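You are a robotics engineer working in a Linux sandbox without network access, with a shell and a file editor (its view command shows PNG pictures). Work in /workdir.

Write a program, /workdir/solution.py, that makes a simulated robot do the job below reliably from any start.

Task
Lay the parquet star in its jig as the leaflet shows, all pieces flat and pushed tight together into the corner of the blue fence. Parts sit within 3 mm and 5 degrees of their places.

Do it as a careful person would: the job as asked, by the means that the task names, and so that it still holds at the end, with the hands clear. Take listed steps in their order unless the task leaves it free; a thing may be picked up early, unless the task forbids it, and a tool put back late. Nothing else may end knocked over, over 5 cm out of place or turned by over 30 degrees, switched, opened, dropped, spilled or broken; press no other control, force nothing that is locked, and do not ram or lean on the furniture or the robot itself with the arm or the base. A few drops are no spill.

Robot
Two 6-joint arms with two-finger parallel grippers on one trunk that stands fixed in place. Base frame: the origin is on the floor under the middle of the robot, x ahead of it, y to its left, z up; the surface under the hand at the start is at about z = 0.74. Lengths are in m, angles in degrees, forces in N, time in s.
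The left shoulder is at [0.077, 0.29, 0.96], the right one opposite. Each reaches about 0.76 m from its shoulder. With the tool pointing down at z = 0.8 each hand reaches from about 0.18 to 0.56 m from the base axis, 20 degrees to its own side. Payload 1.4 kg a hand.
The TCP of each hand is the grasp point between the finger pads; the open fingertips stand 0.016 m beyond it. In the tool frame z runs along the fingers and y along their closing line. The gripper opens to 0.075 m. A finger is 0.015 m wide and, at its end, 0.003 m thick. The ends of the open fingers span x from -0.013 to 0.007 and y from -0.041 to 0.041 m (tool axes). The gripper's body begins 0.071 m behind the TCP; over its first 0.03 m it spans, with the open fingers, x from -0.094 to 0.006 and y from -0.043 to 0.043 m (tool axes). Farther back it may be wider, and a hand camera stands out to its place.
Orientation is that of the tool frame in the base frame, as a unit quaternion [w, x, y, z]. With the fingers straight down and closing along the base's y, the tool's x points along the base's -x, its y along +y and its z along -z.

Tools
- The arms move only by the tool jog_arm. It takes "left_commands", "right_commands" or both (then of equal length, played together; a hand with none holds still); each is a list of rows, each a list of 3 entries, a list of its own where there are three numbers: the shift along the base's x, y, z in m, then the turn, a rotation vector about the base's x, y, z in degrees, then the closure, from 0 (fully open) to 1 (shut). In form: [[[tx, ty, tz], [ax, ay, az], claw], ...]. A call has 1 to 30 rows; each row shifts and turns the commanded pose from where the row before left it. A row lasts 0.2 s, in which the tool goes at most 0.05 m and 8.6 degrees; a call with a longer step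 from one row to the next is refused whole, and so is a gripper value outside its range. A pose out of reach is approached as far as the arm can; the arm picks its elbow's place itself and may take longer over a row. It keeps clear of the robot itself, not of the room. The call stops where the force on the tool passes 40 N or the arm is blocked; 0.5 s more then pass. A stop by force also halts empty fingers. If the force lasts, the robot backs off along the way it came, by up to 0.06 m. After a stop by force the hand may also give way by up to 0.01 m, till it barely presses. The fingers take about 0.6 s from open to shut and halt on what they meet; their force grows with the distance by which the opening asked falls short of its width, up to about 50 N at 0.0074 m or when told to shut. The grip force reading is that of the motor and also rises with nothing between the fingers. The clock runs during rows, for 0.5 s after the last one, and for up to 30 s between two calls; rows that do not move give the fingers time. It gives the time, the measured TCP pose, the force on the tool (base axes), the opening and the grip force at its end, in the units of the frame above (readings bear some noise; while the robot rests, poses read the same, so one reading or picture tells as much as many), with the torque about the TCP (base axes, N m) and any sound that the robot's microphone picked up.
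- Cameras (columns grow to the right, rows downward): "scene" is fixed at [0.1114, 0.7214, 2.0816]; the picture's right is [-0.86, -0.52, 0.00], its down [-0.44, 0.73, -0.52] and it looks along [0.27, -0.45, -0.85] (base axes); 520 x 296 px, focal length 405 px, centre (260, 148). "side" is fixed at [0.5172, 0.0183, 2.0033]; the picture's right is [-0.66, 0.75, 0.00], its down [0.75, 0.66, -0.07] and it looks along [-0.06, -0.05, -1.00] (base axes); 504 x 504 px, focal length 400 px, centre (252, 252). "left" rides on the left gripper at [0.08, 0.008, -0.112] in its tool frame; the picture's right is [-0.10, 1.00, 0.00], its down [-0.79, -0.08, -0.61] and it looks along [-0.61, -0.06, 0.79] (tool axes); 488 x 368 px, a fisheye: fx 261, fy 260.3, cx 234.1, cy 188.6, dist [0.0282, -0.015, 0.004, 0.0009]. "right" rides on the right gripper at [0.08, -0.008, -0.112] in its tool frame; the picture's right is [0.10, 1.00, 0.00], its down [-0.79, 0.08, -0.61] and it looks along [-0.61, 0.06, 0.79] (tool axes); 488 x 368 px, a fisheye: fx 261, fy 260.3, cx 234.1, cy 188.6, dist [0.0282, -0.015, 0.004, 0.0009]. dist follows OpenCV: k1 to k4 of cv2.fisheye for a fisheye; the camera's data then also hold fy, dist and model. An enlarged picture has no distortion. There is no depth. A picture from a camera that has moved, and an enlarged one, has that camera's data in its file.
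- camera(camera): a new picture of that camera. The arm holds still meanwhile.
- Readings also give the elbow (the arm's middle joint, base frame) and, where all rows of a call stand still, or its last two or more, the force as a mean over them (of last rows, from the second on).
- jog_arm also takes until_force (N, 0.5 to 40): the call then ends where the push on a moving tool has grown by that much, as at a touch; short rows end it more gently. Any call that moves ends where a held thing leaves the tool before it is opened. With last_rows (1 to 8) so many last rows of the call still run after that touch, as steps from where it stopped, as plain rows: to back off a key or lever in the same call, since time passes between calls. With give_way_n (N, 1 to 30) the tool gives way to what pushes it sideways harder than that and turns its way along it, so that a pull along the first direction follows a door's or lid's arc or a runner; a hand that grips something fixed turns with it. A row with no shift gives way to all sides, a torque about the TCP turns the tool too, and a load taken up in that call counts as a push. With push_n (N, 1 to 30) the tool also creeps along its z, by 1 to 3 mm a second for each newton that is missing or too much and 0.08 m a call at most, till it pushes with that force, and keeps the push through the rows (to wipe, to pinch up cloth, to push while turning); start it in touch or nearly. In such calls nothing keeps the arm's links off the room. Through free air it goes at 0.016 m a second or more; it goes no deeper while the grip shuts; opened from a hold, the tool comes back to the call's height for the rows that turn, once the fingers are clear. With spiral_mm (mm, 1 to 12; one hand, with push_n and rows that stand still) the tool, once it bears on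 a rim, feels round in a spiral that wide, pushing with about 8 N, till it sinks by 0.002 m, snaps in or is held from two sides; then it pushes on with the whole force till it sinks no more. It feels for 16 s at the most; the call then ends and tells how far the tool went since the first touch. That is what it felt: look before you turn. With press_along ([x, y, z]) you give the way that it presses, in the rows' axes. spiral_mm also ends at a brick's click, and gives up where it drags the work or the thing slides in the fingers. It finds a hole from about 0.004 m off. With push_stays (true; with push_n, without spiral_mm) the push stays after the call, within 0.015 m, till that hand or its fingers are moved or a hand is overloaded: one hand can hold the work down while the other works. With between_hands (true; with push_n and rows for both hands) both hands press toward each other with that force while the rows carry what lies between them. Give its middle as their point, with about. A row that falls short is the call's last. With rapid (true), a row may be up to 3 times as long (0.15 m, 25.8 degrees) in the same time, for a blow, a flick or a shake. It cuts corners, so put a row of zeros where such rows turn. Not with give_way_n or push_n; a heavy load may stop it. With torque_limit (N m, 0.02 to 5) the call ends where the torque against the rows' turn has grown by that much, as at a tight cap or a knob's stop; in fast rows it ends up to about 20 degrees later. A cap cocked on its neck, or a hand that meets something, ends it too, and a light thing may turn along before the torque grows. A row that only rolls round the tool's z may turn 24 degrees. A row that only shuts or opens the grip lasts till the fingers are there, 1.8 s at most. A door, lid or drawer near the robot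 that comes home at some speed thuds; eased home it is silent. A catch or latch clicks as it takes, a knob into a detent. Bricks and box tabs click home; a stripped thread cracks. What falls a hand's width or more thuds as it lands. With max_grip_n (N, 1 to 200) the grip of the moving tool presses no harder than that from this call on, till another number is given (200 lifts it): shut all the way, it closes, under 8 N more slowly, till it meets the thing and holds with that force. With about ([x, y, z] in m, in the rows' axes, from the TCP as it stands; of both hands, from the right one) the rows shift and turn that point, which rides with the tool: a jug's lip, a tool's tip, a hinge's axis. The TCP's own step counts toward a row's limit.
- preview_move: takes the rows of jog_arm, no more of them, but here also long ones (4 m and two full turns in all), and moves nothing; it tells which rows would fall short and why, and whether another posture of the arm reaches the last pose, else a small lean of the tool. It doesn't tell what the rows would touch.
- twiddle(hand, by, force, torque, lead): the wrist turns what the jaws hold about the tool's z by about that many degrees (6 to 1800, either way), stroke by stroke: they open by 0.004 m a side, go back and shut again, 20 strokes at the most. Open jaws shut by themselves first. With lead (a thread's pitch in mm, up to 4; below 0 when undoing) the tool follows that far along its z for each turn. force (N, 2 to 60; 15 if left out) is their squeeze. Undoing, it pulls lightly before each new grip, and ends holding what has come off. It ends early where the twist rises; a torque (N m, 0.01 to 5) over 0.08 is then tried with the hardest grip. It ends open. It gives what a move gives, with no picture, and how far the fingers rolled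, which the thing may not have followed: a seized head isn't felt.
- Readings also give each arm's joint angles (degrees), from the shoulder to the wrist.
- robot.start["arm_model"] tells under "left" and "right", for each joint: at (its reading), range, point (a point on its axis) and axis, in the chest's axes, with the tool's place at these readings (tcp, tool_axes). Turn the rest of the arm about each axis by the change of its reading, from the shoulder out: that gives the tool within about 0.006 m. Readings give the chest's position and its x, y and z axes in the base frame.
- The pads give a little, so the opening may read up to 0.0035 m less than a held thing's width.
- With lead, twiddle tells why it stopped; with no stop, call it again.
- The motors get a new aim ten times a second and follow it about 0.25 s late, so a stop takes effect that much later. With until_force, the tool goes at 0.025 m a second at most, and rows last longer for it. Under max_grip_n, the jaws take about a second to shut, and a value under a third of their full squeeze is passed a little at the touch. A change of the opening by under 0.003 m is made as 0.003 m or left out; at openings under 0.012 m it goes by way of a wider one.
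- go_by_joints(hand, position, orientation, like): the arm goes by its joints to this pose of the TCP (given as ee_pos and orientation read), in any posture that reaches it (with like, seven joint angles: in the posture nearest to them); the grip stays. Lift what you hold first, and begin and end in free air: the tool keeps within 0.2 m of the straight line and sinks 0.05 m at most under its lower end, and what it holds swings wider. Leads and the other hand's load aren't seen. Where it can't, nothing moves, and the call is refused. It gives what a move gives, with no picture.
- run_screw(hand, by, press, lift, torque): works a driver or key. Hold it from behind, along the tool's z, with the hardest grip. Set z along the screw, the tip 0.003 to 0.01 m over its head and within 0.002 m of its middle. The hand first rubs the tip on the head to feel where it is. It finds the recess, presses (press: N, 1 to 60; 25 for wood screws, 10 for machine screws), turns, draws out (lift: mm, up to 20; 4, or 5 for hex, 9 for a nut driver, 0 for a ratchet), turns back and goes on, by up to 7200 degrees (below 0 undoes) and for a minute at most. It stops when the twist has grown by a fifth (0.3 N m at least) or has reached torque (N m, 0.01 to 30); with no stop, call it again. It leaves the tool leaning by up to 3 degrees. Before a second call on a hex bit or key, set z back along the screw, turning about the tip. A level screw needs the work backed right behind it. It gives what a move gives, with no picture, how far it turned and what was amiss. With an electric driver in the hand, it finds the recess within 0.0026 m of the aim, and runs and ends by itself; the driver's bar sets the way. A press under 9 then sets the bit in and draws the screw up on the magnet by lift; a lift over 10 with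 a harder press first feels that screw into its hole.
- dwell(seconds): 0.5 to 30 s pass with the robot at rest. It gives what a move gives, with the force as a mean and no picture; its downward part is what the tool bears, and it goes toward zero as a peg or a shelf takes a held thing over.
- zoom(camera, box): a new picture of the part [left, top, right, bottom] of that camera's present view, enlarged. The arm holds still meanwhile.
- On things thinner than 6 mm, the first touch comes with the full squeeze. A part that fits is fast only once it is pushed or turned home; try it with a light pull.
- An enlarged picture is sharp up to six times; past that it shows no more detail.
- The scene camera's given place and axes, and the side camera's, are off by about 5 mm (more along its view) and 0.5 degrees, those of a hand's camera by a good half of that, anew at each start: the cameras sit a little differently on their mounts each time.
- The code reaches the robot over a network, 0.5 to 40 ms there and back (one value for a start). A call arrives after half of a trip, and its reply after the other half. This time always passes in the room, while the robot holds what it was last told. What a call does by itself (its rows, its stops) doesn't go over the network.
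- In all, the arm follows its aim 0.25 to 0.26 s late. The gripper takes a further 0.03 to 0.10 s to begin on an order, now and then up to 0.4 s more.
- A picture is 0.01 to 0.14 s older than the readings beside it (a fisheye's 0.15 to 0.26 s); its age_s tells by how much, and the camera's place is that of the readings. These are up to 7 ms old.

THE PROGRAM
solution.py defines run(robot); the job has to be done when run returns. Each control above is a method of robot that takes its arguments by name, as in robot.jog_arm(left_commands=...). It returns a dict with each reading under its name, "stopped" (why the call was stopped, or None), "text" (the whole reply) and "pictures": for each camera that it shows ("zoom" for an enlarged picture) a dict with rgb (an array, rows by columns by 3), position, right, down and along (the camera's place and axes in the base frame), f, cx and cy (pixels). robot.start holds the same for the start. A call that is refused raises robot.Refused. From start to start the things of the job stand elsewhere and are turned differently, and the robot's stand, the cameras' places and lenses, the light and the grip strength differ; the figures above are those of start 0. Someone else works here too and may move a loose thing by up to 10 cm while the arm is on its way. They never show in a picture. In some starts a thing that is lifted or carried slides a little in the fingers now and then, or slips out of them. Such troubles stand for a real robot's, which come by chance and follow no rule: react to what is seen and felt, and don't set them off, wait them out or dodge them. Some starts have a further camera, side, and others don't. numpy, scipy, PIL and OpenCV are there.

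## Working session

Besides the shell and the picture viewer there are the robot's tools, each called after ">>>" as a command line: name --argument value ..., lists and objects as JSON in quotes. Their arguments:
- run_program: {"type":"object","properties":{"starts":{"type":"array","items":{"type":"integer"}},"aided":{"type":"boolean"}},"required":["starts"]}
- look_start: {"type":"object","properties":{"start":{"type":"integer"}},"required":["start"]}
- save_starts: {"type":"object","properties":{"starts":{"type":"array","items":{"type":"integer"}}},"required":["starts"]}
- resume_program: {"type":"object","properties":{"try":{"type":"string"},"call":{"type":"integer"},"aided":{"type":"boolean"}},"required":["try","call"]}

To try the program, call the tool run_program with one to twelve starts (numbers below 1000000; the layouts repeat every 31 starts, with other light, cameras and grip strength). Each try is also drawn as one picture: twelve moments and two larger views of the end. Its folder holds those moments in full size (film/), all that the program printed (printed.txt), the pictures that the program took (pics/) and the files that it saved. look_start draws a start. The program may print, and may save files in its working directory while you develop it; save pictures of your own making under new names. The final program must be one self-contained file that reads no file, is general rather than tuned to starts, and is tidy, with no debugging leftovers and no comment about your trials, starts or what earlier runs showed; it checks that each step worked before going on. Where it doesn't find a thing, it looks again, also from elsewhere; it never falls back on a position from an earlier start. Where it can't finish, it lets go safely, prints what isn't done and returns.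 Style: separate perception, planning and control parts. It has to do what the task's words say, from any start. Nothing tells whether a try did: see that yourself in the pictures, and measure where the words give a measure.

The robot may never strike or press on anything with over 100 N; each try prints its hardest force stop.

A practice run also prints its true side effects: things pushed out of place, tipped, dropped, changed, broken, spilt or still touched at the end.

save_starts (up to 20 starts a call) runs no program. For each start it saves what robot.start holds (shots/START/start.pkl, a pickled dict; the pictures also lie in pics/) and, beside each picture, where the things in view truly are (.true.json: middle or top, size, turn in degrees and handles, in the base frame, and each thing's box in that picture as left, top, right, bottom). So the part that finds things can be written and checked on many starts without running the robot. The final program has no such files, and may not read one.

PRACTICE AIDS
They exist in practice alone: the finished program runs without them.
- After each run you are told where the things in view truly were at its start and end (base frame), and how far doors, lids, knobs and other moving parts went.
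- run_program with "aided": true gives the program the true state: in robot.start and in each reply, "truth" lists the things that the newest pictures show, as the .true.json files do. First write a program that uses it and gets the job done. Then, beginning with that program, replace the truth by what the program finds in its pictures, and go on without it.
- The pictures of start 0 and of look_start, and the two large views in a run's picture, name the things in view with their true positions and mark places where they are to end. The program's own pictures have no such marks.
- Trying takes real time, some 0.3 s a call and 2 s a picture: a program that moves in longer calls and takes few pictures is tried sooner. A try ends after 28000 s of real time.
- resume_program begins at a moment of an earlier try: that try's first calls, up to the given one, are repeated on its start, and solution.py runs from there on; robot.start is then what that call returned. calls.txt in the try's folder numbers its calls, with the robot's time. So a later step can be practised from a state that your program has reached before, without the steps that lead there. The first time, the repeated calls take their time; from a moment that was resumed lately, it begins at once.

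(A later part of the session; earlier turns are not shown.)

>>> run_program --starts '[6]'

```text
start 6: the program ran to its end; ended at 0 s after 10 calls; force stops 0; side effects: none; picture: runs/004_start6/film.png
truly, at the start (base frame, m): maple diamond middle [0.352, 0.208, 0.749], turned -121.0 degrees; walnut diamond middle [0.353, -0.318, 0.749], turned -93.0 degrees; maple diamond middle [0.521, 0.218, 0.749], turned 14.0 degrees; walnut diamond middle [0.339, -0.13, 0.749], turned -63.0 degrees; maple diamond middle [0.355, -0.458, 0.749], turned -89.0 degrees; walnut diamond middle [0.314, 0.458, 0.749], turned 95.0 degrees; maple diamond middle [0.43, -0.359, 0.749], turned -91.0 degrees; walnut diamond middle [0.422, 0.345, 0.749], turned -109.0 degrees; oak square middle [0.324, 0.105, 0.749], turned 175.0 degrees; cherry triangle middle [0.534, 0.382, 0.749], turned -25.0 degrees; ash border strip middle [0.612, 0.301, 0.749], turned -92.0 degrees; oak square middle [0.754, -0.29, 0.749], turned 157.0 degrees; cherry triangle middle [0.549, -0.386, 0.749], turned 90.0 degrees; ash border strip middle [0.625, -0.289, 0.749], turned -89.0 degrees; oak square middle [0.405, 0.491, 0.749], turned -49.0 degrees; cherry triangle middle [0.59, 0.528, 0.749], turned 86.0 degrees
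truly, at the end (base frame, m): maple diamond middle [0.352, 0.208, 0.749], turned -121.0 degrees; walnut diamond middle [0.353, -0.318, 0.749], turned -93.0 degrees; maple diamond middle [0.521, 0.218, 0.749], turned 14.0 degrees; walnut diamond middle [0.339, -0.13, 0.749], turned -63.0 degrees; maple diamond middle [0.355, -0.458, 0.749], turned -89.0 degrees; walnut diamond middle [0.314, 0.458, 0.749], turned 95.0 degrees; maple diamond middle [0.43, -0.359, 0.749], turned -91.0 degrees; walnut diamond middle [0.422, 0.345, 0.749], turned -109.0 degrees; oak square middle [0.324, 0.105, 0.749], turned 175.0 degrees; cherry triangle middle [0.534, 0.382, 0.749], turned -25.0 degrees; ash border strip middle [0.612, 0.301, 0.749], turned -92.0 degrees; oak square middle [0.754, -0.29, 0.749], turned 157.0 degrees; cherry triangle middle [0.549, -0.386, 0.749], turned 90.0 degrees; ash border strip middle [0.625, -0.289, 0.749], turned -89.0 degrees; oak square middle [0.405, 0.491, 0.749], turned -49.0 degrees; cherry triangle middle [0.59, 0.528, 0.749], turned 86.0 degrees
```

```bash
cd /workdir && python3 -c "
import cv2,numpy as np
d='runs/004_start6/pics/'
ims=[cv2.imread(d+'%03d_zoom.png'%i) for i in range(1,11)]
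cv2.imwrite('/tmp/a.png',np.vstack([np.hstack([ims[i] for i in (1,3,5,7)]),np.hstack([ims[i] for i in (2,4,6,8)])]))
cv2.imwrite('/tmp/b.png',cv2.resize(np.hstack([ims[0],ims[9]]),None,fx=2,fy=2,interpolation=cv2.INTER_CUBIC))
"
```

```text
(no output)
```

View /tmp/a.png

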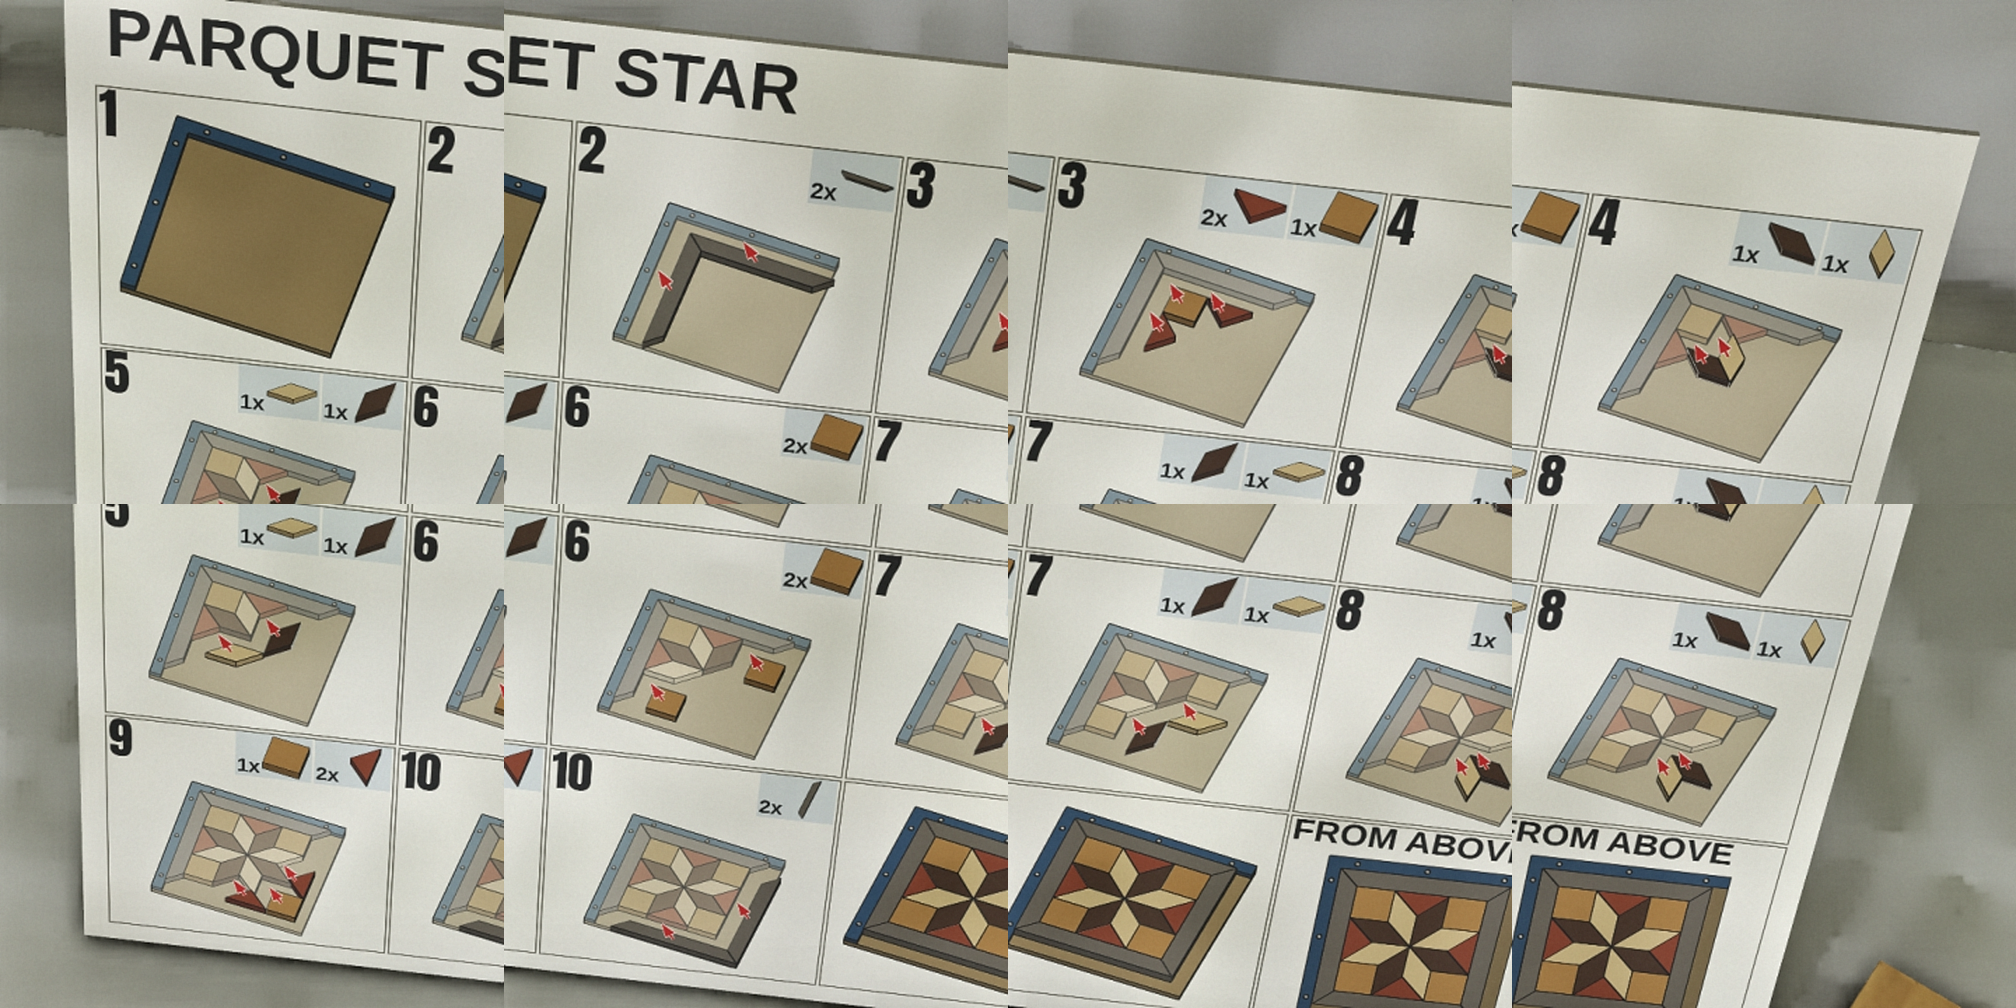

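View /tmp/b.png

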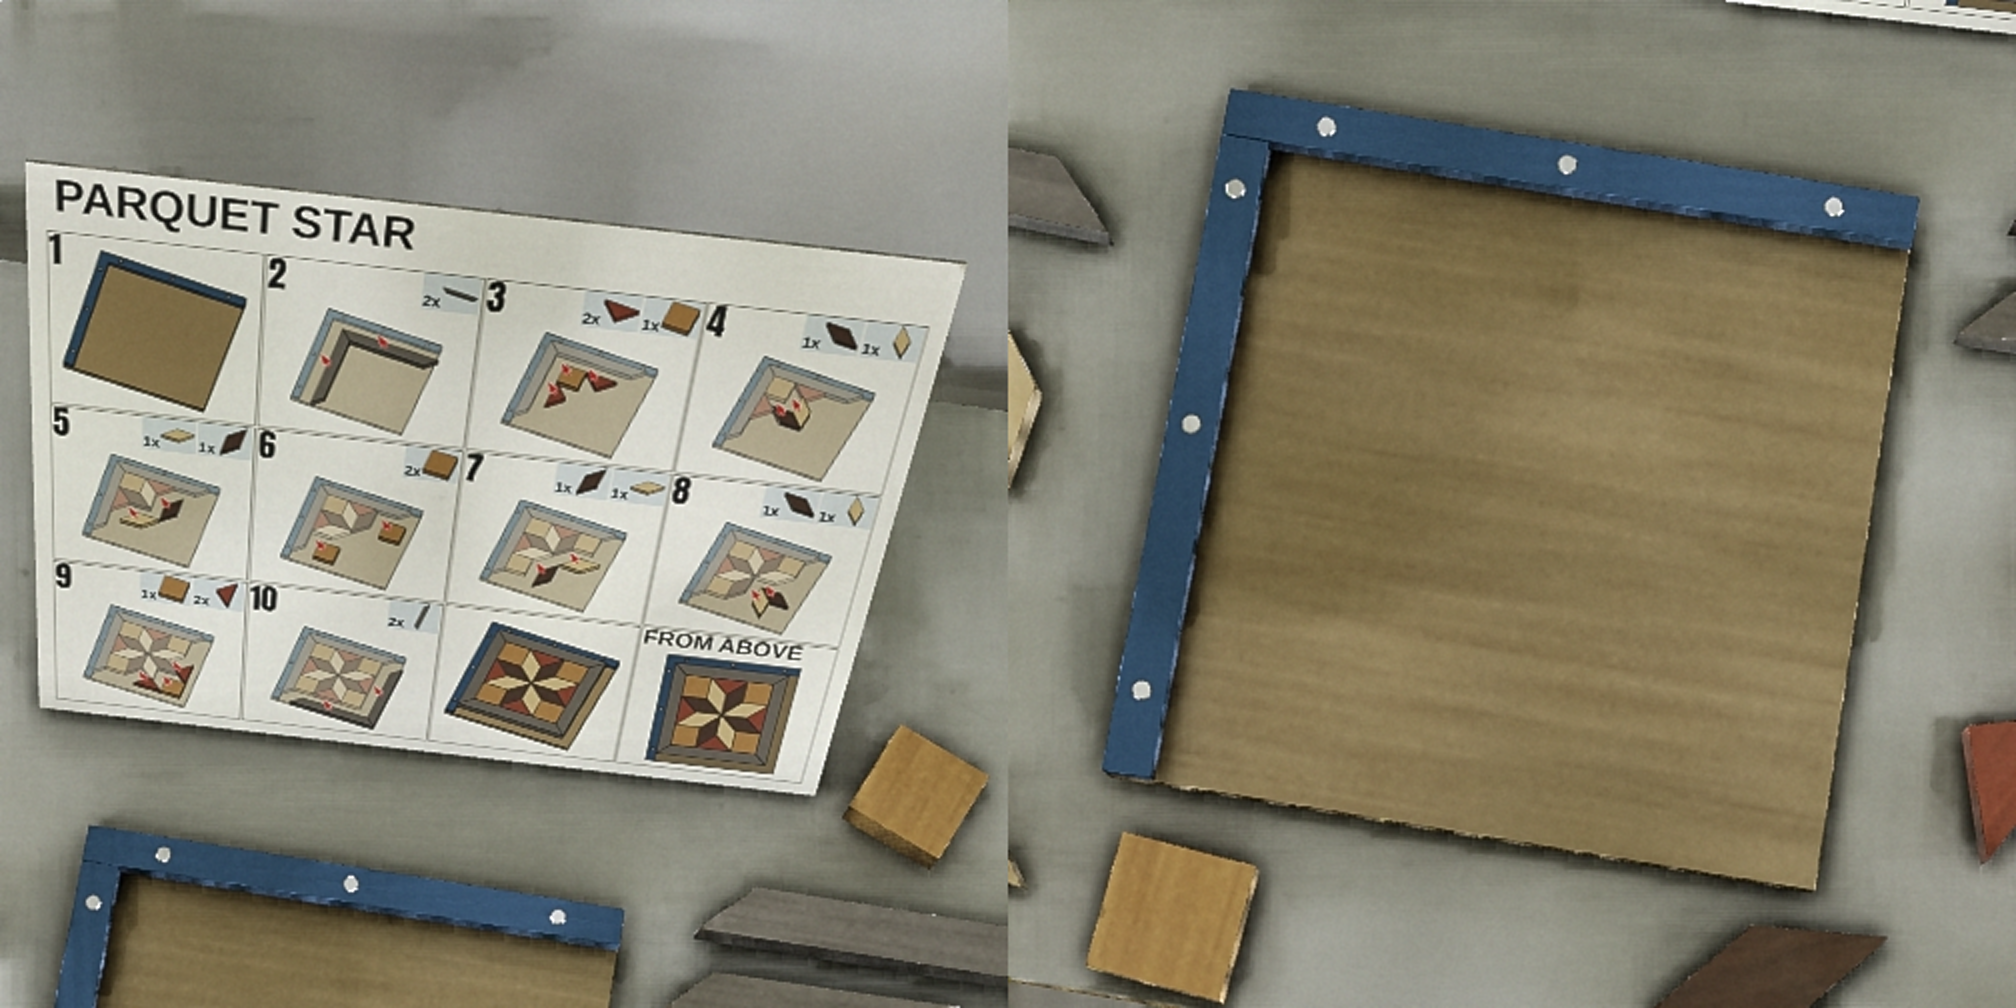

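>>> look_start --start 6

```text
time: 0.0
left_ee_pos: [0.2687, 0.452, 0.9617]
left_orientation: [-0.002, -0.002, 1.0, 0.003]
left_contact_force: [0.2, 0.1, 0.1]
left_moment: [-0.01, 0.02, 0.0]
left_gripper_width: 0.0749
left_finger_force: 0.0
left_joint angles: [-30.9, 5.2, 0.0, 103.4, 71.5, 90.3, -30.6]
left_elbow: [0.098, 0.3231, 1.2231]
right_ee_pos: [0.2537, -0.4735, 1.0022]
right_orientation: [0.0, 0.002, 1.0, -0.004]
right_contact_force: [0.7, -0.3, 0.0]
right_moment: [0.03, -0.05, 0.0]
right_gripper_width: 0.0749
right_finger_force: 0.0
right_joint angles: [-35.9, 4.7, 0.0, 94.6, 80.4, 90.4, -35.7]
right_elbow: [0.0938, -0.3249, 1.2229]
chest position: [-0.0, -0.0001, 0.9601]
chest axes: [[1.0, 0.0, 0.0], [0.0, 1.0, 0.0], [0.0, 0.0, 1.0]]
pictures: runs/005_start6/pics/000_scene.png, runs/005_start6/pics/000_right.png, runs/005_start6/pics/000_left.png, runs/005_start6/pics/000_side.png
```

```bash
cd /workdir && cat > peek.py <<'E'
import pickle,sys,json,glob,numpy as np
for s in range(31):
    d=pickle.load(open(f'shots/{s}/start.pkl','rb'))
    T={}
    for f in glob.glob(f'shots/{s}/pics/*.true.json'):
        for t in json.load(open(f))['things']:
            T[(t['name'],tuple(t['centre']))]=t
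    P=np.array([k[1] for k in T])
    r=np.hypot(P[:,0]-0.06,abs(P[:,1])-0.3)
    pc=d['pictures']
    print(s,len(T),set(k[0] for k in T)-{'maple diamond','walnut diamond','oak square','cherry triangle','ash border strip'},'x %.3f %.3f y %.3f %.3f z %.3f rmax %.3f'%(P[:,0].min(),P[:,0].max(),P[:,1].min(),P[:,1].max(),P[0,2],r.max()),'sc',pc['scene']['position'].round(2),int(pc['scene']['f']),pc['scene']['rgb'].shape[:2],'side',pc['side']['position'].round(2),int(pc['side']['f']),pc['side']['rgb'].shape[:2],pc['left']['f'],pc['left']['rgb'].shape[:2],d['chest position'],set(tuple(t['size']) for t in T.values()) if s<2 else '')
E
python3 peek.py
```

```text
0 16 set() x 0.294 0.571 y -0.430 0.457 z 0.749 rmax 0.519 sc [0.11 0.72 2.08] 404 (296, 520) side [0.52 0.02 2.  ] 400 (504, 504) 261.0 (368, 488) [-0.0002, 0.0001, 0.96] {(0.101, 0.042, 0.019), (0.243, 0.028, 0.019), (0.077, 0.038, 0.019), (0.055, 0.055, 0.019)}
1 16 set() x 0.275 0.725 y -0.417 0.580 z 0.749 rmax 0.665 sc [0.29 0.95 1.43] 322 (296, 520) side [0.25 0.34 1.9 ] 428 (504, 504) 261.0 (368, 488) [0.0001, 0.0002, 0.9599] {(0.101, 0.042, 0.019), (0.243, 0.028, 0.019), (0.077, 0.038, 0.019), (0.055, 0.055, 0.019)}
2 16 set() x 0.284 0.774 y -0.453 0.508 z 0.749 rmax 0.714 sc [-0.36  0.69  1.9 ] 406 (296, 520) side [0.84 0.11 2.29] 565 (504, 504) 261.0 (368, 488) [0.0, -0.0001, 0.9599] 
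3 16 set() x 0.332 0.625 y -0.591 0.476 z 0.749 rmax 0.566 sc [-0.62  0.99  2.  ] 406 (296, 520) side [ 0.24 -0.37  1.96] 409 (504, 504) 261.0 (368, 488) [-0.0002, 0.0, 0.96] 
4 16 set() x 0.206 0.663 y -0.476 0.566 z 0.749 rmax 0.603 sc [0.77 0.78 1.53] 278 (296, 520) side [0.17 0.28 1.94] 464 (504, 504) 261.0 (368, 488) [-0.0002, 0.0, 0.96] 
5 16 set() x 0.384 0.665 y -0.537 0.482 z 0.749 rmax 0.607 sc [0.3  0.68 1.66] 247 (296, 520) side [ 0.12 -0.1   1.9 ] 376 (504, 504) 261.0 (368, 488) [0.0, -0.0001, 0.9601] 
6 16 set() x 0.314 0.754 y -0.458 0.528 z 0.749 rmax 0.694 sc [ 0.88 -0.63  1.66] 310 (296, 520) side [ 0.25 -0.04  1.98] 432 (504, 504) 261.0 (368, 488) [-0.0, -0.0001, 0.9601] 
7 16 set() x 0.252 0.715 y -0.491 0.508 z 0.749 rmax 0.656 sc [ 0.81 -0.69  1.6 ] 295 (296, 520) side [0.24 0.35 1.89] 443 (504, 504) 261.0 (368, 488) [-0.0001, -0.0002, 0.96] 
8 16 set() x 0.270 0.699 y -0.527 0.359 z 0.749 rmax 0.647 sc [ 0.16 -1.    1.61] 351 (296, 520) side [0.19 0.19 1.97] 417 (504, 504) 261.0 (368, 488) [-0.0001, -0.0, 0.9599] 
9 16 set() x 0.217 0.527 y -0.610 0.378 z 0.749 rmax 0.474 sc [0.81 0.57 1.55] 255 (296, 520) side [ 0.14 -0.38  1.93] 428 (504, 504) 261.0 (368, 488) [0.0, -0.0, 0.9601] 
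10 16 set() x 0.324 0.792 y -0.553 0.488 z 0.749 rmax 0.733 sc [-0.23  0.69  1.97] 406 (296, 520) side [0.8  0.19 1.95] 413 (504, 504) 261.0 (368, 488) [-0.0001, -0.0, 0.9599] 
11 16 set() x 0.264 0.648 y -0.526 0.451 z 0.749 rmax 0.590 sc [0.8  0.69 1.58] 254 (296, 520) side [-0.16  0.66  2.01] 640 (504, 504) 261.0 (368, 488) [-0.0002, -0.0002, 0.9601] 
12 16 set() x 0.298 0.703 y -0.419 0.544 z 0.749 rmax 0.646 sc [-0.33 -0.73  1.82] 406 (296, 520) side [0.05 0.13 2.29] 535 (504, 504) 261.0 (368, 488) [-0.0, 0.0, 0.9601] 
13 16 set() x 0.268 0.717 y -0.409 0.546 z 0.749 rmax 0.657 sc [ 0.84 -0.65  1.63] 328 (296, 520) side [ 0.09 -0.2   1.94] 544 (504, 504) 261.0 (368, 488) [-0.0001, -0.0, 0.9602] 
14 16 set() x 0.236 0.622 y -0.485 0.568 z 0.749 rmax 0.613 sc [-0.43 -0.95  1.66] 406 (296, 520) side [ 0.41 -0.05  2.01] 385 (504, 504) 261.0 (368, 488) [0.0001, -0.0001, 0.96] 
15 16 set() x 0.325 0.674 y -0.435 0.502 z 0.749 rmax 0.646 sc [ 0.28 -1.21  1.6 ] 406 (296, 520) side [ 0.82 -0.05  1.91] 415 (504, 504) 261.0 (368, 488) [0.0001, -0.0001, 0.96] 
16 16 set() x 0.288 0.753 y -0.464 0.573 z 0.749 rmax 0.697 sc [0.8  0.63 1.76] 228 (296, 520) side [0.19 0.07 1.98] 394 (504, 504) 261.0 (368, 488) [-0.0001, 0.0001, 0.9599] 
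17 16 set() x 0.278 0.603 y -0.461 0.545 z 0.749 rmax 0.566 sc [ 0.3  -0.55  1.74] 311 (296, 520) side [0.13 0.27 1.87] 430 (504, 504) 261.0 (368, 488) [-0.0, 0.0, 0.9599] 
18 16 set() x 0.292 0.584 y -0.541 0.502 z 0.749 rmax 0.524 sc [ 0.75 -0.65  1.67] 302 (296, 520) side [ 0.18 -0.18  1.94] 389 (504, 504) 261.0 (368, 488) [-0.0001, 0.0001, 0.96] 
19 16 set() x 0.327 0.788 y -0.328 0.638 z 0.749 rmax 0.742 sc [0.79 0.86 1.59] 245 (296, 520) side [0.16 0.38 1.9 ] 438 (504, 504) 261.0 (368, 488) [-0.0, 0.0, 0.96] 
20 16 set() x 0.269 0.755 y -0.291 0.607 z 0.749 rmax 0.716 sc [-0.37 -0.74  1.73] 406 (296, 520) side [ 0.17 -0.2   1.9 ] 460 (504, 504) 261.0 (368, 488) [-0.0001, -0.0001, 0.9601] 
21 16 set() x 0.274 0.631 y -0.475 0.533 z 0.749 rmax 0.573 sc [ 0.82 -0.64  1.65] 345 (296, 520) side [-0.34  1.25  2.05] 692 (504, 504) 261.0 (368, 488) [-0.0001, -0.0001, 0.9599] 
22 16 set() x 0.243 0.787 y -0.591 0.392 z 0.749 rmax 0.740 sc [ 0.   -1.24  1.59] 406 (296, 520) side [ 0.78 -0.13  1.88] 417 (504, 504) 261.0 (368, 488) [-0.0001, 0.0, 0.9599] 
23 16 set() x 0.260 0.765 y -0.395 0.582 z 0.749 rmax 0.709 sc [0.77 0.73 1.71] 244 (296, 520) side [ 0.15 -0.2   1.92] 451 (504, 504) 261.0 (368, 488) [-0.0, -0.0001, 0.96] 
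24 16 set() x 0.325 0.787 y -0.487 0.560 z 0.749 rmax 0.733 sc [ 0.71 -0.98  1.84] 338 (296, 520) side [-0.23 -1.09  2.14] 692 (504, 504) 261.0 (368, 488) [-0.0001, 0.0001, 0.9601] 
25 16 set() x 0.280 0.772 y -0.547 0.477 z 0.749 rmax 0.713 sc [ 0.24 -0.9   1.45] 293 (296, 520) side [ 0.2 -0.3  1.9] 452 (504, 504) 261.0 (368, 488) [-0.0, -0.0001, 0.9599] 
26 16 set() x 0.329 0.615 y -0.534 0.449 z 0.749 rmax 0.555 sc [ 0.07 -0.92  1.93] 338 (296, 520) side [0.22 0.22 1.89] 441 (504, 504) 261.0 (368, 488) [0.0001, -0.0001, 0.9598] 
27 16 set() x 0.326 0.794 y -0.550 0.373 z 0.749 rmax 0.737 sc [0.   0.64 2.04] 397 (296, 520) side [ 0.24 -0.43  1.9 ] 483 (504, 504) 261.0 (368, 488) [0.0001, 0.0001, 0.9599] 
28 16 set() x 0.261 0.698 y -0.504 0.515 z 0.749 rmax 0.638 sc [0.08 0.8  1.5 ] 322 (296, 520) side [ 0.59 -0.32  1.86] 441 (504, 504) 261.0 (368, 488) [0.0001, -0.0, 0.9599] 
29 16 set() x 0.286 0.770 y -0.480 0.548 z 0.749 rmax 0.712 sc [0.22 0.7  1.66] 250 (296, 520) side [ 0.23 -0.22  1.88] 367 (504, 504) 261.0 (368, 488) [0.0, 0.0001, 0.9601] 
30 16 set() x 0.275 0.743 y -0.495 0.512 z 0.749 rmax 0.683 sc [-0.24  0.61  2.01] 391 (296, 520) side [0.14 0.11 1.94] 423 (504, 504) 261.0 (368, 488) [-0.0, -0.0, 0.96] 
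```

View /workdir/runs/005_start6/pics/000_side.png

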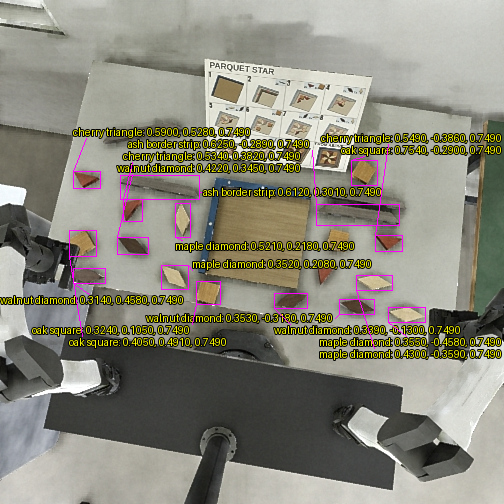

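```bash
cd /workdir && cat > util.py <<'E'
import numpy as np,cv2,pickle,json
def project(c,P):
    P=np.asarray(P,float)-np.array(c['position'])
    x=P@np.array(c['right']);y=P@np.array(c['down']);z=P@np.array(c['along'])
    if c.get('model')=='fisheye':
        r=np.hypot(x,y)+1e-12; th=np.arctan2(r,z); k=c['dist']
        td=th*(1+k[0]*th**2+k[1]*th**4+k[2]*th**6+k[3]*th**8)
        return np.stack([c['f']*td*x/r+c['cx'],c['fy']*td*y/r+c['cy']],-1)
    return np.stack([c['f']*x/z+c['cx'],c['f']*y/z+c['cy']],-1)
def ortho(c,z,x0,x1,y0,y1,res):
    xs=np.arange(x1,x0,-res);ys=np.arange(y1,y0,-res)
    X,Y=np.meshgrid(xs,ys,indexing='ij')
    uv=project(c,np.stack([X,Y,np.full_like(X,z)],-1)).astype(np.float32)-0.5
    return cv2.remap(c['rgb'],uv[...,0],uv[...,1],cv2.INTER_CUBIC)
def loadpic(p):
    c=json.load(open(p[:-4]+'.json')); c['rgb']=cv2.imread(p)[...,::-1].copy(); return c
E
python3 -c "
from util import *
ims=[]
for s in range(31):
    d=pickle.load(open(f'shots/{s}/start.pkl','rb'))
    c=d['pictures']['side']
    im=ortho(c,0.759,0.1,1.0,-0.75,0.75,0.003)[...,::-1].copy()
    for y in (0.3,-0.3):
        cv2.circle(im,(int((0.75-y)/0.003),int((1.0-0.06)/0.003)),int(0.56/0.003),(0,255,255),1)
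    cv2.putText(im,str(s),(5,25),0,0.9,(0,255,255),2)
    ims.append(im)
ims.append(ims[0]*0)
for k in range(2):
    cv2.imwrite(f'/tmp/m{k}.png',np.vstack([np.hstack(ims[j:j+4]) for j in range(16*k,16*k+16,4)]))
"
```

```text
(no output)
```

View /tmp/m0.png

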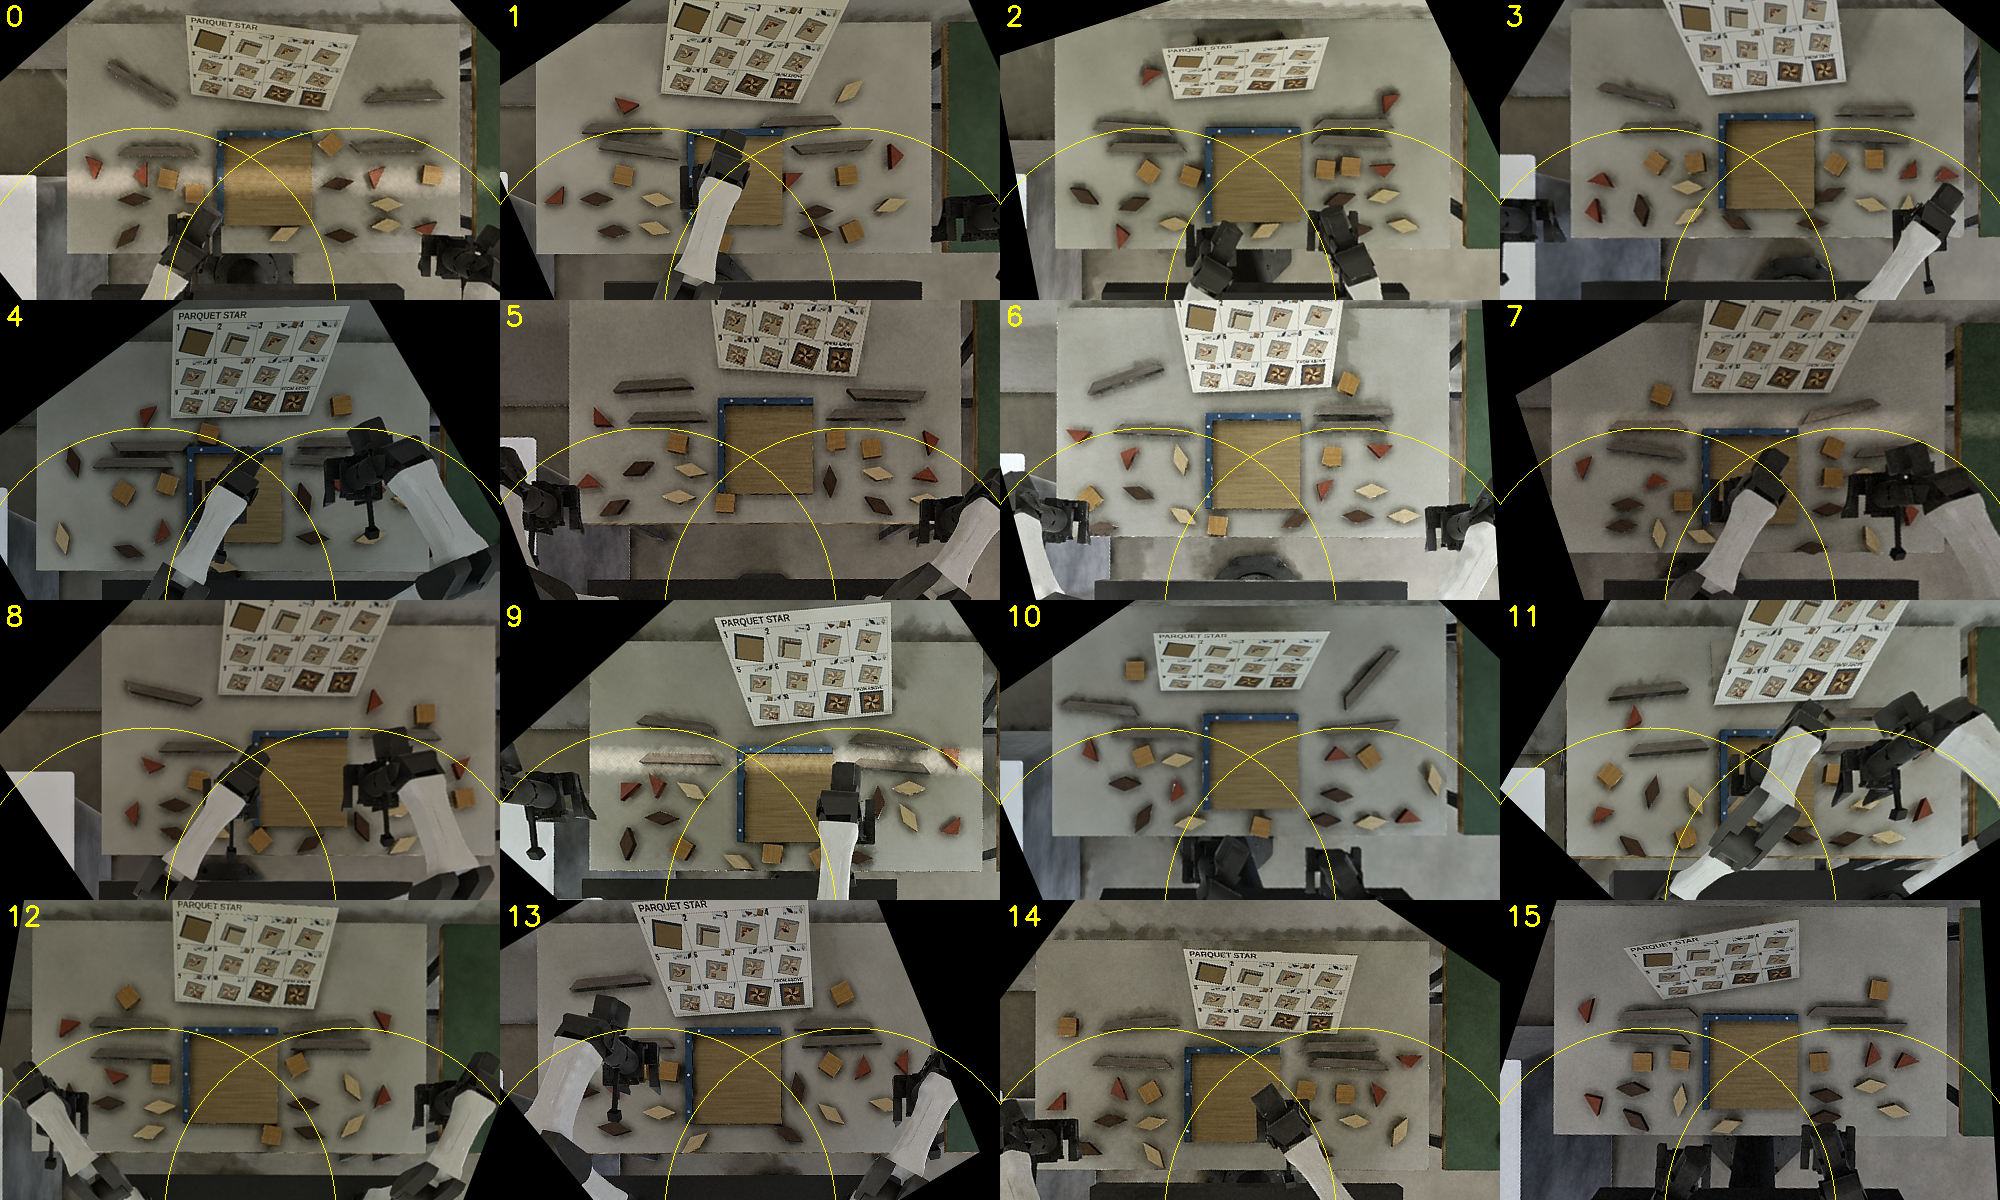

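View /tmp/m1.png

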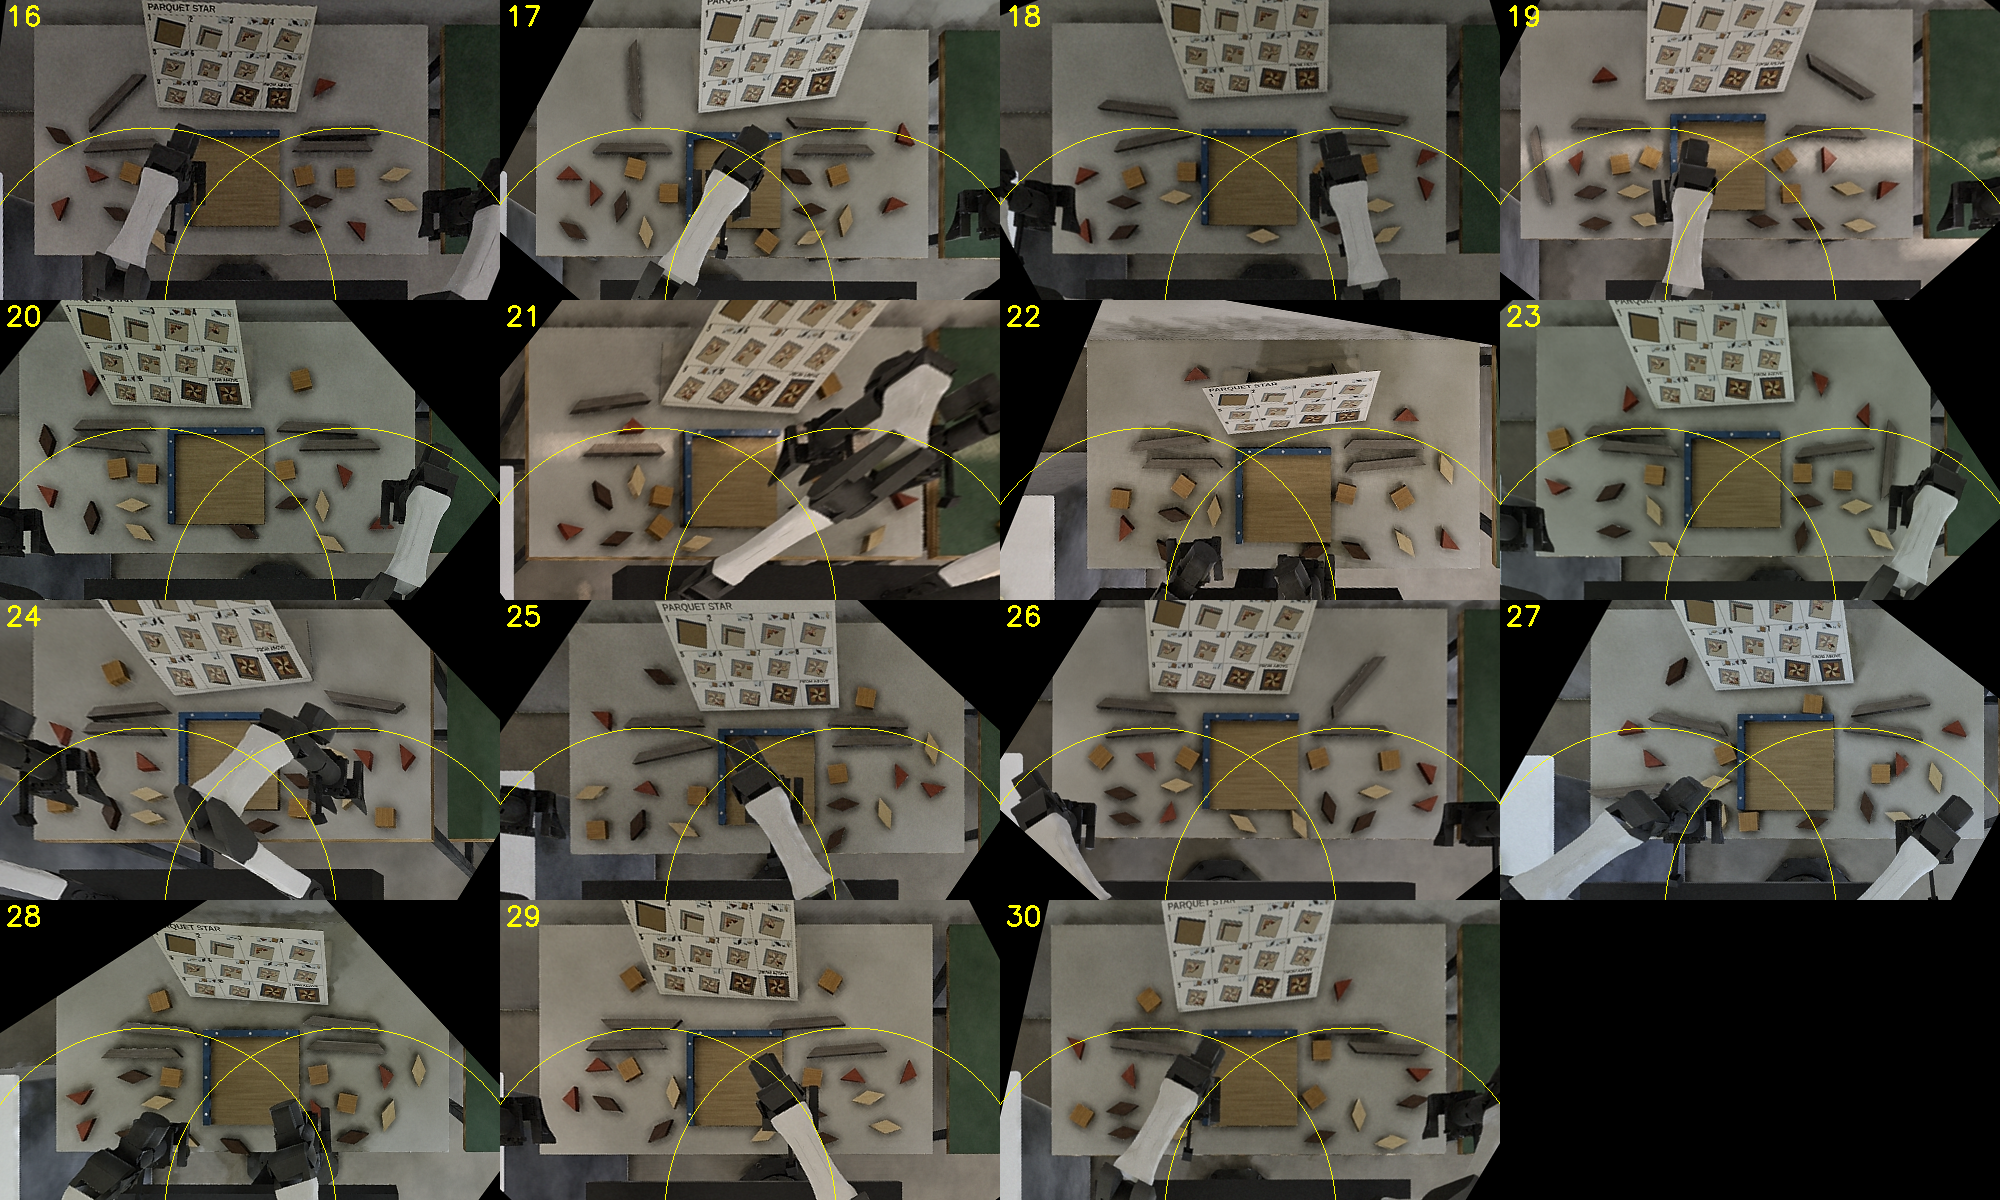

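```bash
cd /workdir && cat > solution.py <<'E'
import numpy as np, time, os, sys
def run(robot):
    print(os.getcwd(), os.listdir('.'), os.path.exists('/workdir/util.py'), os.cpu_count(), sys.version)
    import cv2, scipy; print(cv2.__version__, scipy.__version__, np.__version__)
    print([m for m in dir(robot) if not m.startswith('_')])
    def t(f,**k):
        t0=time.time(); r=f(**k); print('---',f.__name__,round(time.time()-t0,2),list(r.get('pictures',{}).keys())); return r
    r=t(robot.jog_arm,left_commands=[[[0.02,-0.02,0],[0,0,0],0]]*5); print(r['text']); print(r.keys())
    r=t(robot.jog_arm,left_commands=[[[0,0,0],[0,0,0],1]]*5); print(r['text'])
    r=t(robot.camera,camera='left'); print(r['text']); print(r.keys())
    r=t(robot.zoom,camera='left',box=[150,100,330,280]); print(r['text'])
    r=t(robot.dwell,seconds=0.5); print(r['text'])
    r=t(robot.preview_move,left_commands=[[[0.3,0,0],[0,0,0],1]]); print(r['text']); print(r.keys())
    r=t(robot.go_by_joints,hand='left',position=[0.4,0.3,0.95],orientation=[0,0,1,0]); print(r['text'])
    r=t(robot.jog_arm,left_commands=[[[0,0,0],[0,0,0],0]]*30); print(r['text'])
    r=t(robot.camera,camera='scene')
E
```

```text
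(no output)
```

>>> run_program --starts '[6]'

```text
start 6: the program ran to its end; ended at 12 s after 9 calls; force stops 0; side effects: none; picture: runs/006_start6/film.png
truly, at the start (base frame, m): maple diamond middle [0.352, 0.208, 0.749], turned -121.0 degrees; walnut diamond middle [0.353, -0.318, 0.749], turned -93.0 degrees; maple diamond middle [0.521, 0.218, 0.749], turned 14.0 degrees; walnut diamond middle [0.339, -0.13, 0.749], turned -63.0 degrees; maple diamond middle [0.355, -0.458, 0.749], turned -89.0 degrees; walnut diamond middle [0.314, 0.458, 0.749], turned 95.0 degrees; maple diamond middle [0.43, -0.359, 0.749], turned -91.0 degrees; walnut diamond middle [0.422, 0.345, 0.749], turned -109.0 degrees; oak square middle [0.324, 0.105, 0.749], turned 175.0 degrees; cherry triangle middle [0.534, 0.382, 0.749], turned -25.0 degrees; ash border strip middle [0.612, 0.301, 0.749], turned -92.0 degrees; oak square middle [0.754, -0.29, 0.749], turned 157.0 degrees; cherry triangle middle [0.549, -0.386, 0.749], turned 90.0 degrees; ash border strip middle [0.625, -0.289, 0.749], turned -89.0 degrees; oak square middle [0.405, 0.491, 0.749], turned -49.0 degrees; cherry triangle middle [0.59, 0.528, 0.749], turned 86.0 degrees
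truly, at the end (base frame, m): maple diamond middle [0.352, 0.208, 0.749], turned -121.0 degrees; walnut diamond middle [0.353, -0.318, 0.749], turned -93.0 degrees; maple diamond middle [0.521, 0.218, 0.749], turned 14.0 degrees; walnut diamond middle [0.339, -0.13, 0.749], turned -63.0 degrees; maple diamond middle [0.355, -0.458, 0.749], turned -89.0 degrees; walnut diamond middle [0.314, 0.458, 0.749], turned 95.0 degrees; maple diamond middle [0.43, -0.359, 0.749], turned -91.0 degrees; walnut diamond middle [0.422, 0.345, 0.749], turned -109.0 degrees; oak square middle [0.324, 0.105, 0.749], turned 175.0 degrees; cherry triangle middle [0.534, 0.382, 0.749], turned -25.0 degrees; ash border strip middle [0.612, 0.301, 0.749], turned -92.0 degrees; oak square middle [0.754, -0.29, 0.749], turned 157.0 degrees; cherry triangle middle [0.549, -0.386, 0.749], turned 90.0 degrees; ash border strip middle [0.625, -0.289, 0.749], turned -89.0 degrees; oak square middle [0.405, 0.491, 0.749], turned -49.0 degrees; cherry triangle middle [0.59, 0.528, 0.749], turned 86.0 degrees
0.03]
left_gripper_width: 0.0
left_finger_force: 44.5
left_joint angles: [-8.4, 19.0, 0.0, 86.6, 74.7, 90.2, -8.4]
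left_elbow: [0.1651, 0.316, 1.21]
right_ee_pos: [0.2538, -0.4736, 1.0022]
right_orientation: [0.0, 0.002, 1.0, -0.004]
right_contact_force: [0.7, 0.0, -0.9]
right_mean force: [0.15, -0.09, -0.44]
right_moment: [0.02, -0.01, 0.04]
right_gripper_width: 0.0749
right_finger_force: 0.0
right_joint angles: [-35.9, 4.7, 0.0, 94.6, 80.4, 90.4, -35.7]
right_elbow: [0.0938, -0.3249, 1.2229]
chest position: [-0.0, -0.0001, 0.9601]
chest axes: [[1.0, 0.0, 0.0], [0.0, 1.0, 0.0], [0.0, 0.0, 1.0]]
--- call 0.1 []
left hand would fall short: row 1 (row 1: joint 4 at its end (1 is at the shoulder); short by 0.207 m and 0.0 degrees; no clear posture reaches the last pose from here)
dict_keys(['stopped', 'text', 'left hand would fall short', 'pictures'])
--- call 0.44 []
time: 5.5
left_ee_pos: [0.4, 0.3009, 0.9502]
left_orientation: [0.0, 0.003, 1.0, 0.001]
left_contact_force: [-5.2, 0.0, -2.4]
left_moment: [0.02, 0.01, -0.04]
left_gripper_width: 0.0
left_finger_force: 43.9
left_joint angles: [-0.1, 25.1, 0.0, 80.6, 74.3, 90.1, -0.4]
left_elbow: [0.192, 0.3, 1.1991]
right_ee_pos: [0.2538, -0.4736, 1.0022]
right_orientation: [0.0, 0.002, 1.0, -0.004]
right_contact_force: [-0.2, -0.4, -0.5]
right_moment: [0.02, -0.02, 0.04]
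right_gripper_width: 0.0749
right_finger_force: 0.0
right_joint angles: [-35.9, 4.7, 0.0, 94.6, 80.4, 90.4, -35.7]
right_elbow: [0.0938, -0.3249, 1.2229]
chest position: [-0.0, -0.0001, 0.9601]
chest axes: [[1.0, 0.0, 0.0], [0.0, 1.0, 0.0], [0.0, 0.0, 1.0]]
--- call 2.98 []
time: 12.5
left_ee_pos: [0.3999, 0.3002, 0.9499]
left_orientation: [0.0, 0.001, 1.0, 0.0]
left_contact_force: [-0.8, -0.3, -0.3]
left_mean force: [-0.79, 0.02, -0.44]
left_moment: [0.0, 0.03, -0.03]
left_gripper_width: 0.0749
left_finger_force: 0.1
left_joint angles: [0.0, 25.1, 0.0, 80.7, 74.3, 90.0, -0.1]
left_elbow: [0.192, 0.3, 1.1991]
right_ee_pos: [0.2538, -0.4736, 1.0022]
right_orientation: [0.0, 0.002, 1.0, -0.004]
right_contact_force: [-0.1, 0.6, 0.0]
right_mean force: [-0.12, -0.13, -0.01]
right_moment: [-0.01, -0.01, -0.04]
right_gripper_width: 0.0749
right_finger_force: 0.0
right_joint angles: [-35.9, 4.7, 0.0, 94.6, 80.4, 90.4, -35.7]
right_elbow: [0.0938, -0.3249, 1.2229]
left joints allow a turn about the tool's z of: [120.0, -120.0]
chest position: [-0.0, -0.0001, 0.9601]
chest axes: [[1.0, 0.0, 0.0], [0.0, 1.0, 0.0], [0.0, 0.0, 1.0]]
--- call 0.66 ['scene']
```

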